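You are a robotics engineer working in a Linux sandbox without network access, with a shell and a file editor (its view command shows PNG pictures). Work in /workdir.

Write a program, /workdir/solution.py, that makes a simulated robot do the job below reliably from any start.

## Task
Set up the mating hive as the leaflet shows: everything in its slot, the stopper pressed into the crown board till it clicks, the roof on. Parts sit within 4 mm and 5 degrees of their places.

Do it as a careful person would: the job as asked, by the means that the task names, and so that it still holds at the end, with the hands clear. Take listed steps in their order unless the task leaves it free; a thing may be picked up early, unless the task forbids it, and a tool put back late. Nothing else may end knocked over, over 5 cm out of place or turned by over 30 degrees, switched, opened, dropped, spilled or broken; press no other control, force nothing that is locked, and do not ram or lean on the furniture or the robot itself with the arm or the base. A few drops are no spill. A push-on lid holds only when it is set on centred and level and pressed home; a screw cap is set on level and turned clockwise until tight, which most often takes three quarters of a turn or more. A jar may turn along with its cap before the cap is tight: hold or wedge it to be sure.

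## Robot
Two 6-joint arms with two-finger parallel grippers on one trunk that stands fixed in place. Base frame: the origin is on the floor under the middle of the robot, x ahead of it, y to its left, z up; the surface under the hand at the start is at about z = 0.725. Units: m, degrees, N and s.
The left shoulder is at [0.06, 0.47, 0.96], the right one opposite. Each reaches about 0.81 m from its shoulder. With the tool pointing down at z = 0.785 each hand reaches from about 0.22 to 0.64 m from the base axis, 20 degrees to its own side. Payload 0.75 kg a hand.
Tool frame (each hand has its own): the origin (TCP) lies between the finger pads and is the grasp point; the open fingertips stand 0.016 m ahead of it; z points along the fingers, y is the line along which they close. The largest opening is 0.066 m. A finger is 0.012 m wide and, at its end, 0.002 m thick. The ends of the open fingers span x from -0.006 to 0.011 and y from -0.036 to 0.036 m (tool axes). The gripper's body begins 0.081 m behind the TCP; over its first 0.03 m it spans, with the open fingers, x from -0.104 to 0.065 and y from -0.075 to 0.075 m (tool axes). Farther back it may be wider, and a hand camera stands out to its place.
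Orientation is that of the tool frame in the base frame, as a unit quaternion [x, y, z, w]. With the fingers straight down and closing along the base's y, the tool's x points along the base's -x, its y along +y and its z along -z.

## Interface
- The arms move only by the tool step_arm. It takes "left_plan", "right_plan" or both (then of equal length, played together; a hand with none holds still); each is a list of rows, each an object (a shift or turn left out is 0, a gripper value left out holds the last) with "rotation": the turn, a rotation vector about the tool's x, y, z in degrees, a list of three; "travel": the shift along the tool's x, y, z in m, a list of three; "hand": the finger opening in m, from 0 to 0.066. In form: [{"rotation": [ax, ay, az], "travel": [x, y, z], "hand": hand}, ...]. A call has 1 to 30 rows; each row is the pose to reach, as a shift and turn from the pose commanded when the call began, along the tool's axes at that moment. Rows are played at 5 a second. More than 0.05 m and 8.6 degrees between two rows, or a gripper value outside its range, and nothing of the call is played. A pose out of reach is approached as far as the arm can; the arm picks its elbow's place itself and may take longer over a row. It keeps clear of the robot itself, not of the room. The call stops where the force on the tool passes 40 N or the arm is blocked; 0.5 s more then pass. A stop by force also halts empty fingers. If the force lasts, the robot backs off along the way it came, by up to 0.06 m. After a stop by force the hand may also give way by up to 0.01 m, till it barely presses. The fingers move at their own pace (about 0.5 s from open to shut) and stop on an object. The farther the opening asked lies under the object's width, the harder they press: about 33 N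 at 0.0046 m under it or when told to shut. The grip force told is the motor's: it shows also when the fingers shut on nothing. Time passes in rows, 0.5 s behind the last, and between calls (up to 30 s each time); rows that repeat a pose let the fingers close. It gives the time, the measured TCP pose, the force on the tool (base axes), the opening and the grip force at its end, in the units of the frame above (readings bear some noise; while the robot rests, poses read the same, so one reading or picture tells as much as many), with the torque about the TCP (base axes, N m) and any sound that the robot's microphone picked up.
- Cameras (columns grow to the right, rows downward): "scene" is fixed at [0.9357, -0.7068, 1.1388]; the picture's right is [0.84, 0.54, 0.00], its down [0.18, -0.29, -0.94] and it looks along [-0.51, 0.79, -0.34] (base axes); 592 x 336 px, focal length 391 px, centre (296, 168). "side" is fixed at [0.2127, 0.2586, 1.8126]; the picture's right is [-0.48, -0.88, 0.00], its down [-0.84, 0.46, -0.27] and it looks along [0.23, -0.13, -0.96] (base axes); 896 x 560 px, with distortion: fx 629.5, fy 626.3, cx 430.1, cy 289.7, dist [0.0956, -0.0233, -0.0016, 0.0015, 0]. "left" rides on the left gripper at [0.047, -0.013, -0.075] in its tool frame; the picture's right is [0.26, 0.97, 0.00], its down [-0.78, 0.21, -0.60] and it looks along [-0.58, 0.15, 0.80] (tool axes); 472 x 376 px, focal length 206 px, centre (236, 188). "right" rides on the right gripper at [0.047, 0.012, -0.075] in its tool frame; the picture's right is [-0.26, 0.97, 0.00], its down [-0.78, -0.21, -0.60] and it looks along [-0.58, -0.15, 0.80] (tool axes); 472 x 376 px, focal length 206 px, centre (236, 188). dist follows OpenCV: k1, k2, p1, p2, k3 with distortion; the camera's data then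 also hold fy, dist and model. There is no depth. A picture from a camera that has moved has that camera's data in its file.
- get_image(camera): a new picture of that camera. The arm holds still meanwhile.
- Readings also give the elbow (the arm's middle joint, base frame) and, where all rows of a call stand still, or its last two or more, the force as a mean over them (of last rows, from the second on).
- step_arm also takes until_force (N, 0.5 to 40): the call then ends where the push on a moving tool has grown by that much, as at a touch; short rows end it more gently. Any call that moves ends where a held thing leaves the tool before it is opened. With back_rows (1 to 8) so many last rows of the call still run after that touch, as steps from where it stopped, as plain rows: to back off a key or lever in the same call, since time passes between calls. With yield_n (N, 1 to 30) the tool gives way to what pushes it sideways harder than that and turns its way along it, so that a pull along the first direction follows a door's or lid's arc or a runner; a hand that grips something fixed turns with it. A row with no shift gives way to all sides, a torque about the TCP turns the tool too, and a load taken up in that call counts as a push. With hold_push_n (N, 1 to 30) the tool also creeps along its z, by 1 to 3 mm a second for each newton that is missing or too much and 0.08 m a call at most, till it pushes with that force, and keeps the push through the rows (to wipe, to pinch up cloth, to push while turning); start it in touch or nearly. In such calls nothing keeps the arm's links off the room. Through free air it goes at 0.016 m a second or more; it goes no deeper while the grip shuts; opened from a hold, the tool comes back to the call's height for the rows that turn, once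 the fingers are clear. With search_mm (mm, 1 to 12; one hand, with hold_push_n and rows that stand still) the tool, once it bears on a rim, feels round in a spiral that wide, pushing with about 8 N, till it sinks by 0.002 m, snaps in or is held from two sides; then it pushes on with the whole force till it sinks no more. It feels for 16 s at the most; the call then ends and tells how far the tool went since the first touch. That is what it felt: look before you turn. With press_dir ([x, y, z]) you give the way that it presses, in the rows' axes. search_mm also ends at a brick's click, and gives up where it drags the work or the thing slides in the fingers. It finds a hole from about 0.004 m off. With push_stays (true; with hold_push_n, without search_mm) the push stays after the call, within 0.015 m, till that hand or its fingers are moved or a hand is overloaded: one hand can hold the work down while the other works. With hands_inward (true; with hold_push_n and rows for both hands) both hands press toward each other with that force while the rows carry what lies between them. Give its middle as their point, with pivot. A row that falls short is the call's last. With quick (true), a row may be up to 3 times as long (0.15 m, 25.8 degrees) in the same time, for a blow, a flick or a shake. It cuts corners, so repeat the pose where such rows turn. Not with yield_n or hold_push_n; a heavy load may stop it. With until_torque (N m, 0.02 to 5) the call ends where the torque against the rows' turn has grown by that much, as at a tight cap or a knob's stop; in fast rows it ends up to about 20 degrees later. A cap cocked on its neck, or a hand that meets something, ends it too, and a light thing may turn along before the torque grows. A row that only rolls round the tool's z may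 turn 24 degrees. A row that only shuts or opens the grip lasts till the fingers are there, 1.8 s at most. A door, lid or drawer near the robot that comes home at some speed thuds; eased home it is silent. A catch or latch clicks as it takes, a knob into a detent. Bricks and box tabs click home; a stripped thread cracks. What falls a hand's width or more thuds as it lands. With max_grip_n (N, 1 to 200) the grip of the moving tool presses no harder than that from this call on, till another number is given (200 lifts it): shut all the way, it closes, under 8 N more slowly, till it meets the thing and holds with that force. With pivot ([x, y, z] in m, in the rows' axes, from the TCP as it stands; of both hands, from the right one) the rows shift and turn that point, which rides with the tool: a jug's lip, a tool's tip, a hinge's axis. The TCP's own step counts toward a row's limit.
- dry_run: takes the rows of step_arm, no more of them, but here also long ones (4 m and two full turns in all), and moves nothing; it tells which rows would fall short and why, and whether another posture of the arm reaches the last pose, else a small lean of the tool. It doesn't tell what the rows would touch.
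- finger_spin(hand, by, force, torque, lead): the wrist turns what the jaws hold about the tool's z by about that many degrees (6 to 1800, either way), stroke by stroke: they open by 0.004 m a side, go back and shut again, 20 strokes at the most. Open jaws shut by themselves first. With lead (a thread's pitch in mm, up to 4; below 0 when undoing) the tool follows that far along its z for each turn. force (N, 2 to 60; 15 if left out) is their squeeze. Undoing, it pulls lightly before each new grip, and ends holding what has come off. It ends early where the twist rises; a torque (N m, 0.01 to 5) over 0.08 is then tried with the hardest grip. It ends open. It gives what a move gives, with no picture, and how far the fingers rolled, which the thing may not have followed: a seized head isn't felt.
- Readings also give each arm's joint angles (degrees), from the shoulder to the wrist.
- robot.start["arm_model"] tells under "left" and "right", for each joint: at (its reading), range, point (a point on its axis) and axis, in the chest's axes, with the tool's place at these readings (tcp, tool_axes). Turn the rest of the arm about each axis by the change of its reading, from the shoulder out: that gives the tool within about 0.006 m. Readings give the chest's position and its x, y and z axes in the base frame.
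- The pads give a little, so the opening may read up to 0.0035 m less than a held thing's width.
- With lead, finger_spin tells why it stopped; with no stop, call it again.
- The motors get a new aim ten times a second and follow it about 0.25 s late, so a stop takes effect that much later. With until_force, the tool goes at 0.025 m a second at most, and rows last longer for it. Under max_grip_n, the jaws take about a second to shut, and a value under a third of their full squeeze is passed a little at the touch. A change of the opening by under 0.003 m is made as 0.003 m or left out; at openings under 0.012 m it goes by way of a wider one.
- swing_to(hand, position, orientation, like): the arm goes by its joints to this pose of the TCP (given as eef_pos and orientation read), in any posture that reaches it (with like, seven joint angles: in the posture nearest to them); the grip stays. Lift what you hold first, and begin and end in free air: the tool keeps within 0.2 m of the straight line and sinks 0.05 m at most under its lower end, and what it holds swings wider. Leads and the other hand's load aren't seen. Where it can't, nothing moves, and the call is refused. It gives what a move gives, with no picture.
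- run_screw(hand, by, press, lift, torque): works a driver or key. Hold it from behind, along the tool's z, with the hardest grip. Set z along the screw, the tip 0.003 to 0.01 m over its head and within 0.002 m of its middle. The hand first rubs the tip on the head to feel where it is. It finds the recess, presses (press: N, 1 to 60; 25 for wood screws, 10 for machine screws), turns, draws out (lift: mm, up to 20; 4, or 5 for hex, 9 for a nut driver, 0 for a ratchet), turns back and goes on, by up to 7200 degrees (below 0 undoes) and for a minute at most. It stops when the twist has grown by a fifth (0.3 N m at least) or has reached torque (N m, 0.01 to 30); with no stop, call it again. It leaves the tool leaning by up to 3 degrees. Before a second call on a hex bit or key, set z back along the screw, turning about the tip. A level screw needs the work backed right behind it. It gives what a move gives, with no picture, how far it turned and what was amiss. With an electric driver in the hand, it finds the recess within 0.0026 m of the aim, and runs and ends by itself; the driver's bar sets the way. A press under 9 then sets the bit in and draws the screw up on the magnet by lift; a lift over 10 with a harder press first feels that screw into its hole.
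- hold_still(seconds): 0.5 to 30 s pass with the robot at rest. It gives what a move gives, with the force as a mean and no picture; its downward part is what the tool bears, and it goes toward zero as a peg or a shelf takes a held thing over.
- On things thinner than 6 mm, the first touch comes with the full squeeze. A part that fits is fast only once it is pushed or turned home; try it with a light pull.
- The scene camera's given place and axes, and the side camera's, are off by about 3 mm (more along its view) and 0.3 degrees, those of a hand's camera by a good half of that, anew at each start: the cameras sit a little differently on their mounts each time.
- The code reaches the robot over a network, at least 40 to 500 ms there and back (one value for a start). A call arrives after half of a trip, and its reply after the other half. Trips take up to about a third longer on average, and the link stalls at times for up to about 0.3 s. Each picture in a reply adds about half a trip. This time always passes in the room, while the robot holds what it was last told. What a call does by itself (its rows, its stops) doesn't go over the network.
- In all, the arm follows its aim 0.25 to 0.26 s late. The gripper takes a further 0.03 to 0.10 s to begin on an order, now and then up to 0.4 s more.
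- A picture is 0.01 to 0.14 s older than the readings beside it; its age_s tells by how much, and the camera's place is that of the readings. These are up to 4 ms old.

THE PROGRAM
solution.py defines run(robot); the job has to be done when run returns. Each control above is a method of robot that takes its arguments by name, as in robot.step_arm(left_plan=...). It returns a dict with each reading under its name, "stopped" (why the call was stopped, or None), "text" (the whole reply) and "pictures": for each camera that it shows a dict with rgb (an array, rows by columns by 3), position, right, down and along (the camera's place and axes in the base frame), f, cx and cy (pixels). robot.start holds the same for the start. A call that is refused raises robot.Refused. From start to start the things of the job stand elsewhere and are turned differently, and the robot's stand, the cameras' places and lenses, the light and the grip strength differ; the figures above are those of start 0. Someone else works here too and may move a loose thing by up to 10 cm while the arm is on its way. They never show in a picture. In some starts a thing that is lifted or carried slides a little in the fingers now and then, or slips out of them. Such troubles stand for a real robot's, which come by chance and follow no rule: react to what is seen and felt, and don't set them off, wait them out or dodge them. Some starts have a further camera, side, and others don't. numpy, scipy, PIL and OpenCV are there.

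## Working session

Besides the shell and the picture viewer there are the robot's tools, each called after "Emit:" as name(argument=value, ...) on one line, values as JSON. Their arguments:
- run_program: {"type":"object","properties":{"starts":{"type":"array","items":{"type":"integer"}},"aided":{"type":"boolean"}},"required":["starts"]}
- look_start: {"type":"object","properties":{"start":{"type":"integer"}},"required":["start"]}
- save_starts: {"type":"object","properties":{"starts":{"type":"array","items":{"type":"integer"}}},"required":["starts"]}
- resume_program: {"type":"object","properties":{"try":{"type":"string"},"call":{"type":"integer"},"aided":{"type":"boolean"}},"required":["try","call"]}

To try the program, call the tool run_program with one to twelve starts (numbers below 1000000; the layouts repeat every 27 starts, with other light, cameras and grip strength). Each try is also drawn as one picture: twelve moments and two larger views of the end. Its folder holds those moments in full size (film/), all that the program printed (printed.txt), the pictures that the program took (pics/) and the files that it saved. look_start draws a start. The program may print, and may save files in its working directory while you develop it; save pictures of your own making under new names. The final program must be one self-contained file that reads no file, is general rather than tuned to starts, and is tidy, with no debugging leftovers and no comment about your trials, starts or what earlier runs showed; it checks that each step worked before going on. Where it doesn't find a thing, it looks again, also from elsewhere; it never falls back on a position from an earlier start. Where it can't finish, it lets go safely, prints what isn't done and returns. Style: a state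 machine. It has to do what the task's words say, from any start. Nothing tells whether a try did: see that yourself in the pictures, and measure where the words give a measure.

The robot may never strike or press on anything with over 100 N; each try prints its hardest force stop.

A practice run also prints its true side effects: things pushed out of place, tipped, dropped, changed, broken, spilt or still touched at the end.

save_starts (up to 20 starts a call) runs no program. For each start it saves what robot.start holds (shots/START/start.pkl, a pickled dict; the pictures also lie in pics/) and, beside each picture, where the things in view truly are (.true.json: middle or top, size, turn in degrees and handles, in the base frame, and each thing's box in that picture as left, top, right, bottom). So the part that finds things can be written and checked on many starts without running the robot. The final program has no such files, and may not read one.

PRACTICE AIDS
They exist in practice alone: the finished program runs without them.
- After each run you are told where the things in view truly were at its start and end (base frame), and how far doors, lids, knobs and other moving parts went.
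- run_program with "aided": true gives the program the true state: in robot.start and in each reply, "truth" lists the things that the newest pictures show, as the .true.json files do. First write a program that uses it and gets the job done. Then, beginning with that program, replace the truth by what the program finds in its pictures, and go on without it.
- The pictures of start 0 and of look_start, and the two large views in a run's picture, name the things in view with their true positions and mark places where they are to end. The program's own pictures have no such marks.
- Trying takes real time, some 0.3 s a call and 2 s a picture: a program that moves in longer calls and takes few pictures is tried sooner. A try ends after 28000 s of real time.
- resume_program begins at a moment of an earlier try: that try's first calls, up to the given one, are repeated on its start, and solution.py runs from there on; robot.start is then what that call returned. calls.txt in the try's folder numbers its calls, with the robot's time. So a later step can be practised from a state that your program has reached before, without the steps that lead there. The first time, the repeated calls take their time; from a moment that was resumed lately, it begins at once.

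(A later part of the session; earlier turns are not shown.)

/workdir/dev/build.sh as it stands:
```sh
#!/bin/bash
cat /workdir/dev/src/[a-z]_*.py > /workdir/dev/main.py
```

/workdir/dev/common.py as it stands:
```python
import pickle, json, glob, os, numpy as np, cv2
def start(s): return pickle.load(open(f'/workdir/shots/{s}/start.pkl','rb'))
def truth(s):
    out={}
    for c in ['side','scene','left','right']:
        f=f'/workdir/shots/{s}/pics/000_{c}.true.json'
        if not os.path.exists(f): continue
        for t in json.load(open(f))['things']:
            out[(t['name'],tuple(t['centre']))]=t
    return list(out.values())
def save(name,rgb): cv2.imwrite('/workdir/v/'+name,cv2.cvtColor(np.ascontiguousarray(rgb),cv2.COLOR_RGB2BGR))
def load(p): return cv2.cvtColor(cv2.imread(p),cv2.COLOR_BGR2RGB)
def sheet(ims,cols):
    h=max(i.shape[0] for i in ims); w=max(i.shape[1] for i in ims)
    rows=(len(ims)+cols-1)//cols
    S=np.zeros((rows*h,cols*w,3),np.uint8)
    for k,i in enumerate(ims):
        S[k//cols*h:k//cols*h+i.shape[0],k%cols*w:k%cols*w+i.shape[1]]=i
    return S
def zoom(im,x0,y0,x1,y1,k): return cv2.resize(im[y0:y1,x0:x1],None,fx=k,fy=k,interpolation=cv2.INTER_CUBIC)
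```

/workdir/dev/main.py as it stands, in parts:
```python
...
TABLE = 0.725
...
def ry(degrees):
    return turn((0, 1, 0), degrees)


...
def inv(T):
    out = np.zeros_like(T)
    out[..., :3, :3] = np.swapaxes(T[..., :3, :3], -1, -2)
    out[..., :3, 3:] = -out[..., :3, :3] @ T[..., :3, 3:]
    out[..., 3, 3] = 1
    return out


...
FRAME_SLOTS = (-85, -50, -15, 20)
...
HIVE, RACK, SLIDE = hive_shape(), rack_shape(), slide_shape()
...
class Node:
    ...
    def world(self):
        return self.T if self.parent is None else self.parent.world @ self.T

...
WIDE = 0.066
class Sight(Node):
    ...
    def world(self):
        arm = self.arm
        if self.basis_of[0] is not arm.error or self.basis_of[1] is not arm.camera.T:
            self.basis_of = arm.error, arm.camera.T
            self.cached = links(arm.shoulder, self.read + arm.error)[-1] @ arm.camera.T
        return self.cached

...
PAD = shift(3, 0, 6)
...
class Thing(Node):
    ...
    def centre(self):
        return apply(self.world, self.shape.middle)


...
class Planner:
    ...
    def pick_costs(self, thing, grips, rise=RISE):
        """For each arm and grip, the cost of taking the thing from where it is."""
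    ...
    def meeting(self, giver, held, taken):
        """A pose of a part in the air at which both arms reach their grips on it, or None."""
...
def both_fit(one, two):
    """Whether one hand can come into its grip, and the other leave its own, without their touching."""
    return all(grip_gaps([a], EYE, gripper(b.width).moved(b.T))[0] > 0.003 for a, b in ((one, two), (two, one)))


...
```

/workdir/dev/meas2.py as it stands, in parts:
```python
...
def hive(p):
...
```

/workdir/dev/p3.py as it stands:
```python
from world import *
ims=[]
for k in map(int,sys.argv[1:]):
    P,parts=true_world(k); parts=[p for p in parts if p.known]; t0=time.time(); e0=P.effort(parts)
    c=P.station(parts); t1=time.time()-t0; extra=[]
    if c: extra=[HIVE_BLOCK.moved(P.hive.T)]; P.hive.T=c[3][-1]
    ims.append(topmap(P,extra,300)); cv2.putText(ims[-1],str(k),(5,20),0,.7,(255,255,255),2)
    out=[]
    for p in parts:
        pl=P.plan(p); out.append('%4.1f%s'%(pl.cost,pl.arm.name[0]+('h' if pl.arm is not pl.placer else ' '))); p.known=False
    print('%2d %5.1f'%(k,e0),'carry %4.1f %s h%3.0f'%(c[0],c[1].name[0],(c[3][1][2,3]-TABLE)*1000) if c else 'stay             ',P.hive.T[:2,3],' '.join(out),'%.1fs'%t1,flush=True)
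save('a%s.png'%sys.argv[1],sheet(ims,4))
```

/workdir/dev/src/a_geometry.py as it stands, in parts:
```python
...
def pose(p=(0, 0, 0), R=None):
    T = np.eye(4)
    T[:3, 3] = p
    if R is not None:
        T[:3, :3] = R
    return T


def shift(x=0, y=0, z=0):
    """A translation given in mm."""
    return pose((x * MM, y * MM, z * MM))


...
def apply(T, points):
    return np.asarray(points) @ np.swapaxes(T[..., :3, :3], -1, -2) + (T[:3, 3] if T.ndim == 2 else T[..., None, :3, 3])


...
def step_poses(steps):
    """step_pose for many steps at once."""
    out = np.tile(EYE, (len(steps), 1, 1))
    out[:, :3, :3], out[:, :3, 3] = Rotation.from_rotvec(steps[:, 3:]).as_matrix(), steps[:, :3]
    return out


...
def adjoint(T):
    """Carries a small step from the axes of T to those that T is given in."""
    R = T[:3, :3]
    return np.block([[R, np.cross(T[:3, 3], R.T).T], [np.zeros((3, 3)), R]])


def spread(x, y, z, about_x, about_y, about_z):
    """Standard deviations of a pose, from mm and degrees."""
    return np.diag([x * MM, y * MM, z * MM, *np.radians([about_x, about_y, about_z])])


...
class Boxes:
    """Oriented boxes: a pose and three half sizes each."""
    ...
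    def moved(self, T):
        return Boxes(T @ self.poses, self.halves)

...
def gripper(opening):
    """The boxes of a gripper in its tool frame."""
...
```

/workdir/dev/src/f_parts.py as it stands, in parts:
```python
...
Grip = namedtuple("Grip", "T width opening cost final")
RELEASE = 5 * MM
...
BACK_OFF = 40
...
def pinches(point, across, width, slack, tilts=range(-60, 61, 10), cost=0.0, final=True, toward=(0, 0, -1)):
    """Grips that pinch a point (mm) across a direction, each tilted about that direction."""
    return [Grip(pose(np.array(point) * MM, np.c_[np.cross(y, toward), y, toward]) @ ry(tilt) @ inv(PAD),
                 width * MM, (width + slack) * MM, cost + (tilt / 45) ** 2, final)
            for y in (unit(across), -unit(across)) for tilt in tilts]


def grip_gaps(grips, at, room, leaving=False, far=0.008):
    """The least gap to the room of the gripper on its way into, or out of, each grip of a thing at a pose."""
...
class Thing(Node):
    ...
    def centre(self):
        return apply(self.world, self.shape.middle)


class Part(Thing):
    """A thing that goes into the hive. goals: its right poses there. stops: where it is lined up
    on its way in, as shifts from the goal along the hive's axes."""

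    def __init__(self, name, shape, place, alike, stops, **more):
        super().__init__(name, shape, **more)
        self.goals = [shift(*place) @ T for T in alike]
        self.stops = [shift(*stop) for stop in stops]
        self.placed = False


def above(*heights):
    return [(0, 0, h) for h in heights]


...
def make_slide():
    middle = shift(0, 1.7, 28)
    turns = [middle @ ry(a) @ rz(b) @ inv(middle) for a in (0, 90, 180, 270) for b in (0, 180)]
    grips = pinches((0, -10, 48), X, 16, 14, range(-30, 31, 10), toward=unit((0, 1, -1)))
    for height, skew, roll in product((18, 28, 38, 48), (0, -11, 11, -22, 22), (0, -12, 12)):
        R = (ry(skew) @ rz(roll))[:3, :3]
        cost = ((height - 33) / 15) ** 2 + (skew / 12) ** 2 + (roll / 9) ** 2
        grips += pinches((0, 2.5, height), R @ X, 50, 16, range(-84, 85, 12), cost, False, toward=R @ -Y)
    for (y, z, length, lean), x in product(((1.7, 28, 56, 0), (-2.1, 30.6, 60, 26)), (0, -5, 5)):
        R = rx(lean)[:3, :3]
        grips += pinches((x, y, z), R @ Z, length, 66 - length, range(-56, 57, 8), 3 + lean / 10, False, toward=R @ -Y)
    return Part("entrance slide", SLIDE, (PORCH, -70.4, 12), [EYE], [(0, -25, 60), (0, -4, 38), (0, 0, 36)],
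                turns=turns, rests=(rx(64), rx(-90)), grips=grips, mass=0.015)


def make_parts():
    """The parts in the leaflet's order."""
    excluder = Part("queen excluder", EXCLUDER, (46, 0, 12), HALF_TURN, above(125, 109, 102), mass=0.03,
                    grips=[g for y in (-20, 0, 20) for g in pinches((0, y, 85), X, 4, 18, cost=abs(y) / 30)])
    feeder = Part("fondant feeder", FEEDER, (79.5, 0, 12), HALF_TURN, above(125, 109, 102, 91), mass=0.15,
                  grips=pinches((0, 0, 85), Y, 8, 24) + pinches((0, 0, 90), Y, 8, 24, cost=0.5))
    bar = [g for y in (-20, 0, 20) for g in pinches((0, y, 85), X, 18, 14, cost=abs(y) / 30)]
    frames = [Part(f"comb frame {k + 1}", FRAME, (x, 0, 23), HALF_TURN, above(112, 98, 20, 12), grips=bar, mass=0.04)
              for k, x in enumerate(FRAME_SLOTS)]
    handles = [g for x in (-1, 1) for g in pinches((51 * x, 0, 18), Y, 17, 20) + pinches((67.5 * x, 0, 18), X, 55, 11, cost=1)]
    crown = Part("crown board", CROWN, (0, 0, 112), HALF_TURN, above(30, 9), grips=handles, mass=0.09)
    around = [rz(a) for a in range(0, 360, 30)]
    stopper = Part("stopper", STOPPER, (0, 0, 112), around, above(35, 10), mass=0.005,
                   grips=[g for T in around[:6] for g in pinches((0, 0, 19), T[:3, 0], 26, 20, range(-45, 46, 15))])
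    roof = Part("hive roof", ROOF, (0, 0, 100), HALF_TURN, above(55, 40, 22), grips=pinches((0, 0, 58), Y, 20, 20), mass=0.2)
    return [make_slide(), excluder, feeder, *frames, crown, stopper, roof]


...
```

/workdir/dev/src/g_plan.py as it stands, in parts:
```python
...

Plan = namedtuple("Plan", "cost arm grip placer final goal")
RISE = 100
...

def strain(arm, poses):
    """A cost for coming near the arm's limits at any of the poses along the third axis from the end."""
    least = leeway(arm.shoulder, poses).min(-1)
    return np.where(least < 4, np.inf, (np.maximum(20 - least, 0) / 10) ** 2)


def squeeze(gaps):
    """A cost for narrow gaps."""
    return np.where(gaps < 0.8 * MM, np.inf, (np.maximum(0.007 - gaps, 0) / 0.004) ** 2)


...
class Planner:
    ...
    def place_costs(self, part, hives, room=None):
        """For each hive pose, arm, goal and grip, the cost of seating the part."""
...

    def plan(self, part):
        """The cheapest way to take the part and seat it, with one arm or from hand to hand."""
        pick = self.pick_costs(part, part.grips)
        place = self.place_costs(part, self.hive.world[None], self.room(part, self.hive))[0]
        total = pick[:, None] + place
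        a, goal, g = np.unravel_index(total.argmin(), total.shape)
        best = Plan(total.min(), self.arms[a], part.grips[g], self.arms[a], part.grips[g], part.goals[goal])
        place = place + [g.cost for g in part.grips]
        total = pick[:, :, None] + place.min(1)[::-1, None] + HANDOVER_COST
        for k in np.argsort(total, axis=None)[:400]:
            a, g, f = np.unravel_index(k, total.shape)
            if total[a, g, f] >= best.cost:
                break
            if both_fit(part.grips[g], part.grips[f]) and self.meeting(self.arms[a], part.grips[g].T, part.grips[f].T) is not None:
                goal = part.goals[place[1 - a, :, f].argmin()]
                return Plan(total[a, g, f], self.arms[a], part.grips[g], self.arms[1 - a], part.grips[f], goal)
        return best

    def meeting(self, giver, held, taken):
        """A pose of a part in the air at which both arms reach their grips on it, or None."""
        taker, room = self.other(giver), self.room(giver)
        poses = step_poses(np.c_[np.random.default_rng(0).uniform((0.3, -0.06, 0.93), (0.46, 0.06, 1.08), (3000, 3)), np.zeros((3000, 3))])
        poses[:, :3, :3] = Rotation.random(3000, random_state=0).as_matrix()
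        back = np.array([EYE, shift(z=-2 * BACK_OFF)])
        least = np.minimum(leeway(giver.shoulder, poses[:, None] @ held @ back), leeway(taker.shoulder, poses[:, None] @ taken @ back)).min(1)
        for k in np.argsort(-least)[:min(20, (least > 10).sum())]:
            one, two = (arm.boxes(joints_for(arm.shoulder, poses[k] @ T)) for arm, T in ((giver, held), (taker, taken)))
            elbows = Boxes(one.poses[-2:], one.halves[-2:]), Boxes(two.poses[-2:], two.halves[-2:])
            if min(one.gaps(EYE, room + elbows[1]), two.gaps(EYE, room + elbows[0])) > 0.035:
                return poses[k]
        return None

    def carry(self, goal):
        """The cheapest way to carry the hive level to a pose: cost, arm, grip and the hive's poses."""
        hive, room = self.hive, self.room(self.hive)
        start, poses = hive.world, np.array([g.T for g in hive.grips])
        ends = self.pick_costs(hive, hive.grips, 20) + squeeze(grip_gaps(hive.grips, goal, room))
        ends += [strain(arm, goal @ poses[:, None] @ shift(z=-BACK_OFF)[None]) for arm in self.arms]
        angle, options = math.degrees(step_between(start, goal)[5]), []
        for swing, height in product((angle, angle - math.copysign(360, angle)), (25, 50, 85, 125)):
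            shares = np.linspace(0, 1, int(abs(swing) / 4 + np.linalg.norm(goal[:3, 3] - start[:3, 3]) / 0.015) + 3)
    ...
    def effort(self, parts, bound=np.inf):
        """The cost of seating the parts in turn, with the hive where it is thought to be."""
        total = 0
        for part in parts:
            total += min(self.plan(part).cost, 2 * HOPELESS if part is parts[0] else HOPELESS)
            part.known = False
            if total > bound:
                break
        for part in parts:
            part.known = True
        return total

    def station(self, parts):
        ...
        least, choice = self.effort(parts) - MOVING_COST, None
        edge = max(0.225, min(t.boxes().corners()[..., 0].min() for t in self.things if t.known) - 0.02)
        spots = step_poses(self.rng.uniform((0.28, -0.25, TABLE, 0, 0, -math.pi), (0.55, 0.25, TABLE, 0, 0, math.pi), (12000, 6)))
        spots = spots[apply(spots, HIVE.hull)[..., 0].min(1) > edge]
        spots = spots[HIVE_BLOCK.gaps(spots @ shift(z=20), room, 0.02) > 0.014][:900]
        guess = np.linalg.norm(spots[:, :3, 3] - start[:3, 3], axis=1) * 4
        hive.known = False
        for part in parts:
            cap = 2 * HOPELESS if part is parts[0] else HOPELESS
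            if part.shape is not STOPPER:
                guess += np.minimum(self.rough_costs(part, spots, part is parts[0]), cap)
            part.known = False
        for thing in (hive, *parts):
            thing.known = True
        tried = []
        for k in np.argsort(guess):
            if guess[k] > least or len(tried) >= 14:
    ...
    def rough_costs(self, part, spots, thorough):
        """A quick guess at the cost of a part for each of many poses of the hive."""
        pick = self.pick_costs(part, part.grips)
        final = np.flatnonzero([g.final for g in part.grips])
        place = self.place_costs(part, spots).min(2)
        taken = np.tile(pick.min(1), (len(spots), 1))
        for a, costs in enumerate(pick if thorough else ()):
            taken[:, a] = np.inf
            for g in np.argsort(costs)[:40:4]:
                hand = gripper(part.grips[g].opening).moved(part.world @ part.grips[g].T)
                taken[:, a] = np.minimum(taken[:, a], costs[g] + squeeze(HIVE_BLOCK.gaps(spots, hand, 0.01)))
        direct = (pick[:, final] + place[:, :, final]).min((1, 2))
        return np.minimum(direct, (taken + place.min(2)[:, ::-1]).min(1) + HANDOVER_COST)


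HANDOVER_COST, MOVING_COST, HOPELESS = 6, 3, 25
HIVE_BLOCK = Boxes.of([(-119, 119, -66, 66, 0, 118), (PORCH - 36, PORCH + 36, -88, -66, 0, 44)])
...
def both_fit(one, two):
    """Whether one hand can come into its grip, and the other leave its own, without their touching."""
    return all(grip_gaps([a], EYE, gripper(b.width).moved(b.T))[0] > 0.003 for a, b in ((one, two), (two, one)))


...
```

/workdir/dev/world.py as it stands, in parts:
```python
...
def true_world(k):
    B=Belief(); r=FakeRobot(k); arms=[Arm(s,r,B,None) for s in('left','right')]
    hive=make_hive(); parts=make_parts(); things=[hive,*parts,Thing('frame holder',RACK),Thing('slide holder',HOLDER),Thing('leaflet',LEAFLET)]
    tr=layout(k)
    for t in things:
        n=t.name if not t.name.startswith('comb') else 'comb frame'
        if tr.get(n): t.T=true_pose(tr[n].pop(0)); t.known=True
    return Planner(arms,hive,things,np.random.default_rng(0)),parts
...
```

```bash
cd /workdir/dev; cat > p2.py <<'E'
from world import *
for k in (0,1,4,5,10,11,13,21):
    P,parts=true_world(k); s=parts[0]; t0=time.time()
    a=P.pick_costs(s,s.grips); P.hive.known=False
    b=P.pick_costs(s,s.grips)
    print(k,s.centre(),a.min(1),np.isfinite(a).sum(1),b.min(1),np.isfinite(b).sum(1),'%.2f'%(time.time()-t0))
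    F=[g for g in s.grips if g.final]
    for i in np.argsort(b,axis=None)[:4]:
        a,g=np.unravel_index(i,b.shape); g=s.grips[g]
        fit=[f for f in F if both_fit(g,f)]
        print('   ',a,'%.1f'%b.flat[i],(g.T@PAD)[:3,3]*1000,g.T[:3,2],g.T[:3,1],len(fit),sum(P.meeting(P.arms[a],g.T,f.T) is not None for f in fit))
E
python3 p2.py
```

```text
0 [ 0.63 -0.28  0.73] [ inf 1.83] [ 0 67] [ inf 1.83] [ 0 67] 0.13
    1 1.8 [ 0.   2.5 38. ] [-0.11 -0.81 -0.58] [-0.98  0.    0.19] 0 0
    1 2.1 [ 0.   2.5 38. ] [-0.11 -0.81 -0.58] [ 0.98  0.   -0.19] 0 0
    1 2.4 [ 0.   2.5 38. ] [-0.14 -0.67 -0.73] [ 0.98  0.   -0.19] 0 0
    1 2.5 [ 0.   2.5 48. ] [-0.11 -0.81 -0.58] [-0.98  0.    0.19] 0 0
1 [ 0.32 -0.16  0.73] [ inf 1.77] [0 4] [ inf 1.77] [0 4] 0.43
    1 1.8 [ 0.   2.5 28. ] [ 0. -1.  0.] [1. 0. 0.] 4 4
    1 5.4 [ 0.   2.5 38. ] [ 0. -1.  0.] [ 0.93  0.   -0.37] 0 0
    1 5.9 [ 0.   2.5 38. ] [-0.08 -0.98 -0.19] [ 0.93  0.   -0.37] 0 0
    1 7.5 [ 5.  -2.1 30.6] [ 0.   -0.9  -0.44] [ 0.    0.44 -0.9 ] 0 0
4 [ 0.24 -0.27  0.73] [inf inf] [0 0] [inf inf] [0 0] 0.36
    0 inf [  0. -10.  48.] [ 0.    0.26 -0.97] [1. 0. 0.] 0 0
    0 inf [  0. -10.  48.] [ 0.    0.42 -0.91] [1. 0. 0.] 0 0
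    0 inf [  0. -10.  48.] [ 0.    0.42 -0.91] [-1.  0.  0.] 0 0
    0 inf [  0. -10.  48.] [ 0.    0.26 -0.97] [-1.  0.  0.] 0 0
5 [ 0.61 -0.02  0.73] [inf inf] [0 0] [7.53  inf] [4 0] 0.02
    0 7.5 [ 0.   2.5 48. ] [-0.18 -0.31 -0.93] [ 0.98  0.   -0.19] 0 0
    0 8.4 [ 0.   2.5 48. ] [-0.02 -0.1  -0.99] [-0.98  0.21  0.  ] 0 0
    0 9.8 [ 0.   2.5 48. ] [-0.24 -0.3  -0.92] [-0.96  0.21  0.19] 0 0
    0 12.9 [ 0.   2.5 48. ] [-0.3  -0.3  -0.91] [ 0.91  0.21 -0.37] 0 0
10 [ 0.58 -0.06  0.73] [ inf 6.41] [0 2] [6.34 4.43] [ 8 26] 0.05
    1 4.4 [ 0.   2.5 48. ] [-0.17 -0.5  -0.85] [ 0.98  0.   -0.19] 0 0
    1 4.6 [ 0.   2.5 48. ] [-0.17 -0.5  -0.85] [-0.98  0.    0.19] 0 0
    1 4.8 [ 0.   2.5 38. ] [-0.17 -0.5  -0.85] [ 0.98  0.   -0.19] 0 0
    1 5.2 [ 0.   2.5 48. ] [-0.18 -0.31 -0.93] [-0.98  0.    0.19] 0 0
11 [ 0.63 -0.04  0.73] [inf inf] [0 0] [ inf 3.58] [ 0 29] 0.03
    1 3.6 [ 0.   2.5 48. ] [ 0.   -0.31 -0.95] [1. 0. 0.] 0 0
    1 3.6 [ 0.   2.5 48. ] [ 0.   -0.31 -0.95] [-1.  0.  0.] 0 0
    1 4.0 [ 0.   2.5 38. ] [ 0.   -0.31 -0.95] [-1.  0.  0.] 0 0
    1 4.0 [ 0.   2.5 38. ] [ 0.   -0.1  -0.99] [-1.  0.  0.] 0 0
13 [ 0.26 -0.21  0.73] [ inf 6.27] [ 0 23] [ inf 6.27] [ 0 23] 0.31
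    1 6.3 [ 0.   2.5 28. ] [ 0.02 -0.89 -0.45] [ 0.91  0.21 -0.37] 0 0
    1 6.3 [ 0.   2.5 28. ] [ 0.02 -0.89 -0.45] [-0.91 -0.21  0.37] 0 0
    1 6.4 [ 0.   2.5 38. ] [ 0.11 -0.96 -0.27] [ 0.91  0.21 -0.37] 0 0
    1 6.5 [ 0.   2.5 28. ] [ 0.11 -0.96 -0.27] [-0.91 -0.21  0.37] 0 0
21 [ 0.27 -0.12  0.73] [2.31 2.24] [ 4 19] [2.31 2.24] [15 87] 0.44
    1 2.2 [ 0.   2.5 38. ] [ 0.11 -0.81 -0.58] [-0.98  0.   -0.19] 0 0
    1 2.3 [ 0.   2.5 38. ] [ 0.   -0.81 -0.59] [-1.  0.  0.] 3 3
    0 2.3 [ 0.   2.5 38. ] [ 0.11 -0.81 -0.58] [-0.98  0.   -0.19] 0 0
    1 2.4 [ 0.   2.5 38. ] [ 0.   -0.91 -0.41] [-1.  0.  0.] 4 4
```

```bash
cd /workdir/dev; python3 - <<'E'
s=open('src/f_parts.py').read()
s=s.replace("pinches((0, -10, 48), X, 16, 14, range(-30, 31, 10)","pinches((0, -11, 48), X, 16, 11, range(-30, 31, 10)")
s=s.replace('''        grips += pinches((0, 2.5, height), R @ X, 50, 16, range(-84, 85, 12), cost, False, toward=R @ -Y)''','''        width = (50 + 0.2 * abs(skew)) / R[0, 0]
        grips += pinches((0, 2.5, height), R @ X, width, 66 - width, range(-84, 85, 12), cost, False, toward=R @ -Y)''')
s=s.replace("[(0, -25, 60), (0, -4, 38), (0, 0, 36)]","[(0, -25, 60), (0, -4, 37), (0, 0, 35), (0, 0, 28.5)]")
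s=s.replace("above(125, 109, 102), mass=0.03,","above(125, 109, 102.5, 96.5), mass=0.03, rests=(ry(90),),")
s=s.replace("above(125, 109, 102, 91)","above(125, 109, 102.5, 96.5, 91, 84.5)")
s=s.replace("above(112, 98, 20, 12)","above(112, 19, 12.5, 6.5)")
s=s.replace("for k, x in enumerate(FRAME_SLOTS)]","for k, x in enumerate(np.take(FRAME_SLOTS, (2, 3, 1, 0)))]")
s=s.replace("above(30, 9)","above(35, 9, 2.5)")
s=s.replace("above(55, 40, 22)","above(55, 22, 14)")
s=s.replace('''        return apply(self.world, self.shape.middle)
''','''        return apply(self.world, self.shape.middle)

    def doubt(self, size=1.0):
        """How the thing may have moved: in the fingers, in its slot, or about on the table."""
        if isinstance(self.parent, Arm):
            return adjoint(inv(self.T) @ PAD) @ spread(1.5, 0.4, 1.5, 1, 2.5, 1) * size
        about = adjoint(pose(self.shape.middle, self.T[:3, :3].T))
        if self.parent is None and self.lies_flat():
            return about @ spread(2, 2, 0.1, 0.05, 0.05, 1.5) * size
        return about @ spread(1, 1, 1.2, 1.2, 1.2, 1) * size

    def lies_flat(self):
        return self.shape is not SLIDE and any(self.T[2, :3] @ rest[2, :3] > 0.9995 for rest in self.rests)
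''')
open('src/f_parts.py','w').write(s)

s=open('src/g_plan.py').read()
a=s.index('    def plan(self, part):'); b=s.index('    def meeting(')
s=s[:a]+'''    def plan(self, part):
        """The cheapest way to take a part: for seating it directly, from the other hand, or after setting it aside."""
        pick = self.pick_costs(part, part.grips)
        place = self.place_costs(part, self.hive.world[None], self.room(part, self.hive))[0].min(1)
        cost = np.minimum(pick + place, pick + ASIDE_COST + min(place.min(), HOPELESS))
        for k in np.argsort(pick, axis=None)[:12]:
            a, g = np.unravel_index(k, pick.shape)
            if pick[a, g] + HANDOVER_COST + place[1 - a].min() < cost.min():
                passing = self.handover(self.arms[a], part, part.grips[g], place[1 - a])
                cost[a, g] = min(cost[a, g], pick[a, g] + HANDOVER_COST + passing[0])
        a, g = np.unravel_index(cost.argmin(), cost.shape)
        return Plan(cost[a, g], self.arms[a], part.grips[g])

    def handover(self, giver, part, held, place):
        """The cost, the other hand's grip and the part's pose for passing a held part on."""
        cost = place + [g.cost for g in part.grips]
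        for g in np.argsort(cost)[:min(40, np.isfinite(cost).sum())]:
            if both_fit(held, part.grips[g]):
                meeting = self.meeting(giver, held.T, part.grips[g].T)
                if meeting is not None:
                    return cost[g], part.grips[g], meeting
        return np.inf, None, None

    def goal_for(self, arm, part, width):
        """The goal at which the arm can seat the part as it holds it now, or None."""
        grip, room = Grip(inv(part.T), width, WIDE, 0, True), self.room(part, self.hive).moved(inv(self.hive.world)) + HIVE.solid
        tools = np.array(part.goals) @ grip.T
        way = self.hive.world @ np.stack([tools, tools @ shift(z=-BACK_OFF), part.stops[0] @ tools], 1)
        cost = strain(arm, way, -1) + [squeeze(grip_gaps([grip], goal, room, True)[0] + 0.005) for goal in part.goals]
        return part.goals[cost.argmin()] if np.isfinite(cost.min()) else None

    def aside(self, arm, part, width):
        """A free spot to lay the held part on, from which it is cheap to take it again, or None."""
        held, room, rest = part.T, self.room(part), part.rests[0]
        rest = pose(-Z * apply(rest, part.shape.hull)[:, 2].min()) @ rest
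        spots = step_poses(self.rng.uniform((0.3, -0.52, TABLE, 0, 0, -math.pi), (0.58, 0.52, TABLE, 0, 0, math.pi), (2500, 6))) @ rest
        tools = spots @ inv(held)
        cost = strain(arm, np.stack([tools, tools @ shift(z=-BACK_OFF), shift(z=60) @ tools], 1))
        spots, tools, cost = (x[np.isfinite(cost)] for x in (spots, tools, cost))
        cost += squeeze(gripper(min(width + 2 * RELEASE, WIDE)).gaps(tools, room, 0.008) + 0.002)
        gaps = part.shape.solid.gaps(shift(z=1) @ spots, Boxes(room.poses[1:], room.halves[1:]), 0.09)
        cost += np.where(gaps < 0.02, np.inf, (0.09 - gaps) * 30)
        options = []
        for k in np.argsort(cost)[:min(60, np.isfinite(cost).sum()):4]:
            part.parent, part.T = None, spots[k]
            options.append((cost[k] + self.plan(part).cost, k))
        part.parent, part.T = arm, held
        return spots[min(options)[1]] if options else None

'''+s[b:]
s=s.replace('"cost arm grip placer final goal"','"cost arm grip"')
s=s.replace('''def strain(arm, poses):''','''def strain(arm, poses, limit=4):''').replace("np.where(least < 4, np.inf","np.where(least < limit, np.inf")
s=s.replace("HANDOVER_COST, MOVING_COST, HOPELESS = 6, 3, 25","HANDOVER_COST, ASIDE_COST, MOVING_COST, HOPELESS = 6, 14, 3, 14")
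s=s.replace("2 * HOPELESS if part is parts[0] else HOPELESS)\n            part.known = False\n            if total","5 * HOPELESS if part is parts[0] else HOPELESS)\n            part.known = False\n            if total")
s=s.replace("cap = 2 * HOPELESS if","cap = 5 * HOPELESS if")
s=s.replace('''        return np.minimum(direct, (taken + place.min(2)[:, ::-1]).min(1) + HANDOVER_COST)''','''        passed = (taken + place.min(2)[:, ::-1]).min(1) + HANDOVER_COST
        return np.min([direct, passed, taken.min(1) + ASIDE_COST + np.minimum(place.min((1, 2)), HOPELESS)], 0)''')
s=s.replace("gripper(b.width).moved(b.T))[0] > 0.003 for a, b in ((one, two), (two, one)))","gripper(b.width).moved(b.T))[0] > 0.002 for a, b in ((one, two), (two, one)))")
open('src/g_plan.py','w').write(s)
E
./build.sh
sed -i "s/pl.arm.name\[0\]+('h' if pl.arm is not pl.placer else ' ')/pl.arm.name[0]/" p3.py
(OMP_NUM_THREADS=1 python3 p3.py $(seq 0 12) > /tmp/o1 2>&1 & OMP_NUM_THREADS=1 python3 p3.py $(seq 13 26) > /tmp/o2 2>&1; wait); cat /tmp/o1 /tmp/o2
```

```text
 0  75.2 carry  0.8 l h 25 [0.41 0.11]  7.8r  1.6r  0.2l  2.4r  1.1r  1.0r  2.4r  0.0l  0.5r  0.0l 6.4s
 1  40.6 carry  1.4 r h 25 [ 0.46 -0.  ] 29.8r  0.2r  1.8l  0.2r  0.2r  0.2r  1.5r  0.0l  0.1r  0.2l 5.8s
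 2  66.7 carry  1.4 l h 50 [0.5  0.09]  6.9l 14.1r  1.0l  1.7l  4.9r  2.1r  3.3r  0.0l  1.0r  0.1l 20.7s
 3  34.7 carry  0.7 l h 25 [0.39 0.1 ]  7.0r  0.5r  0.2l  0.6r  0.4r  0.6r  2.8r  0.0l  0.4r  0.0l 7.6s
 4  86.5 carry  0.9 l h 25 [ 0.36 -0.01]  infl  0.0r  0.2r  0.0r  0.0r  0.0r  1.0r  0.0l  0.0r  0.0l 7.3s
 5 114.5 carry  0.9 l h 50 [0.37 0.05] 24.0l  0.0r  0.0r  2.0r  0.2r 14.0r 15.0r  0.0l  0.1r  0.0l 5.1s
 6  37.7 carry  2.1 l h 50 [ 0.35 -0.  ]  6.6r  0.0r  1.0r  0.0r  0.0r  0.1r  1.5r  0.0l  0.0r  0.0l 8.2s
 7   9.1 stay              [0.4  0.01]  6.2r  0.0r  0.0r  0.2r  0.1r  0.3r  2.1r  0.0l  0.1r  0.0l 3.4s
 8  39.4 carry  0.6 l h 25 [0.37 0.09]  6.1r  0.2r  0.0l  0.5r  0.5r  0.7r  4.1r  0.0l  0.4r  0.3l 6.7s
 9  82.5 carry  1.3 l h 25 [0.54 0.03]  7.3l  7.7r 28.0r  1.3r  1.9r  1.1r  2.8r  0.0l  1.0r  0.4l 15.2s
10  65.0 carry  1.1 l h 25 [0.37 0.09] 11.2r  0.2r  1.0l  0.4r  0.5r  0.7r  4.2r  0.0l  0.4r  0.0l 5.7s
11 117.2 carry  1.9 l h 25 [0.37 0.  ] 31.6r  0.6r  0.9r  0.0r  0.2r  0.0r  1.0r  0.0l  0.0r  0.0l 10.5s
12  96.2 carry  0.9 l h 25 [0.44 0.04]  6.9r  0.4r 14.0r  0.5r  0.5r  0.6r  2.1r  0.0l  0.4r  0.0l 13.8s
13  67.9 carry  1.1 l h 25 [ 0.36 -0.  ] 12.3r  0.0r  0.0r  0.1r  0.0r  0.1r  1.5r  0.0l  0.1r  0.0l 6.5s
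14  24.6 carry  0.9 r h 25 [ 0.4 -0. ]  7.8r  0.0r  0.0r  0.1r  0.1r  0.2r  1.5r  1.0l  0.1r  0.0l 7.4s
15  24.3 carry  0.4 l h 25 [ 0.35 -0.  ]  6.1r  0.0r  0.0r  0.0r  0.0r  0.1r  1.5r  0.0l  0.0r  0.0l 3.2s
16  80.0 carry  3.3 l h125 [0.43 0.14]  7.2r 14.0r  0.0l  2.3r  2.9r  1.7r  3.2r  0.0l  1.0r  0.1l 20.6s
17   8.8 stay              [ 0.37 -0.05]  6.1r  0.0r  0.0r  0.0r  0.0r  0.1r  1.5r  0.2l  0.2r  0.8l 2.9s
18  39.3 carry  0.8 l h 25 [0.36 0.03]  6.2r  0.1r  0.0r  0.1r  0.1r  0.2r  1.5r  0.0l  0.1r  0.0l 5.6s
19  30.0 carry  0.8 r h 25 [ 0.39 -0.01]  6.3r  0.0r  0.0r  0.1r  0.0r  0.1r  1.5r  0.0l  0.0r  0.0l 9.6s
20  56.4 carry  1.5 l h 25 [0.37 0.05]  6.2r  0.2r  0.0l  0.2r  0.2r  0.2r  1.5r  0.0l  0.1r  0.0l 10.7s
21  88.5 carry  1.4 l h 25 [ 0.39 -0.01]  8.4r  0.0r  0.0r  0.1r  0.0r  0.1r  1.5r  0.0l  0.0r  0.0l 10.8s
22 102.2 carry  1.7 l h 25 [0.43 0.03]  6.6r  0.2r  1.0r  0.5r  0.2r  0.5r  3.9r  0.0l  0.1r  0.0l 6.9s
23  23.2 carry  0.8 r h 25 [ 0.39 -0.01]  7.0r  0.0r  0.0r  0.1r  0.0r  0.1r  1.5r  0.0l  0.0r  0.0l 7.2s
24  31.0 carry  0.9 r h 25 [ 0.39 -0.01]  6.3r  0.0r  0.0r  0.1r  0.0r  0.1r  1.5r  0.0l  0.0r  0.0l 7.0s
25  11.0 stay              [0.4  0.01]  6.4r  0.0r  0.5r  0.2r  0.1r  0.5r  3.2r  0.0l  0.1r  0.0l 1.9s
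26  46.7 carry  1.6 r h 50 [ 0.5  -0.04]  7.0r  0.1r  0.0r  0.5r  0.2r  1.2r 28.0r  0.4l  0.1r  1.2l 8.4s
```

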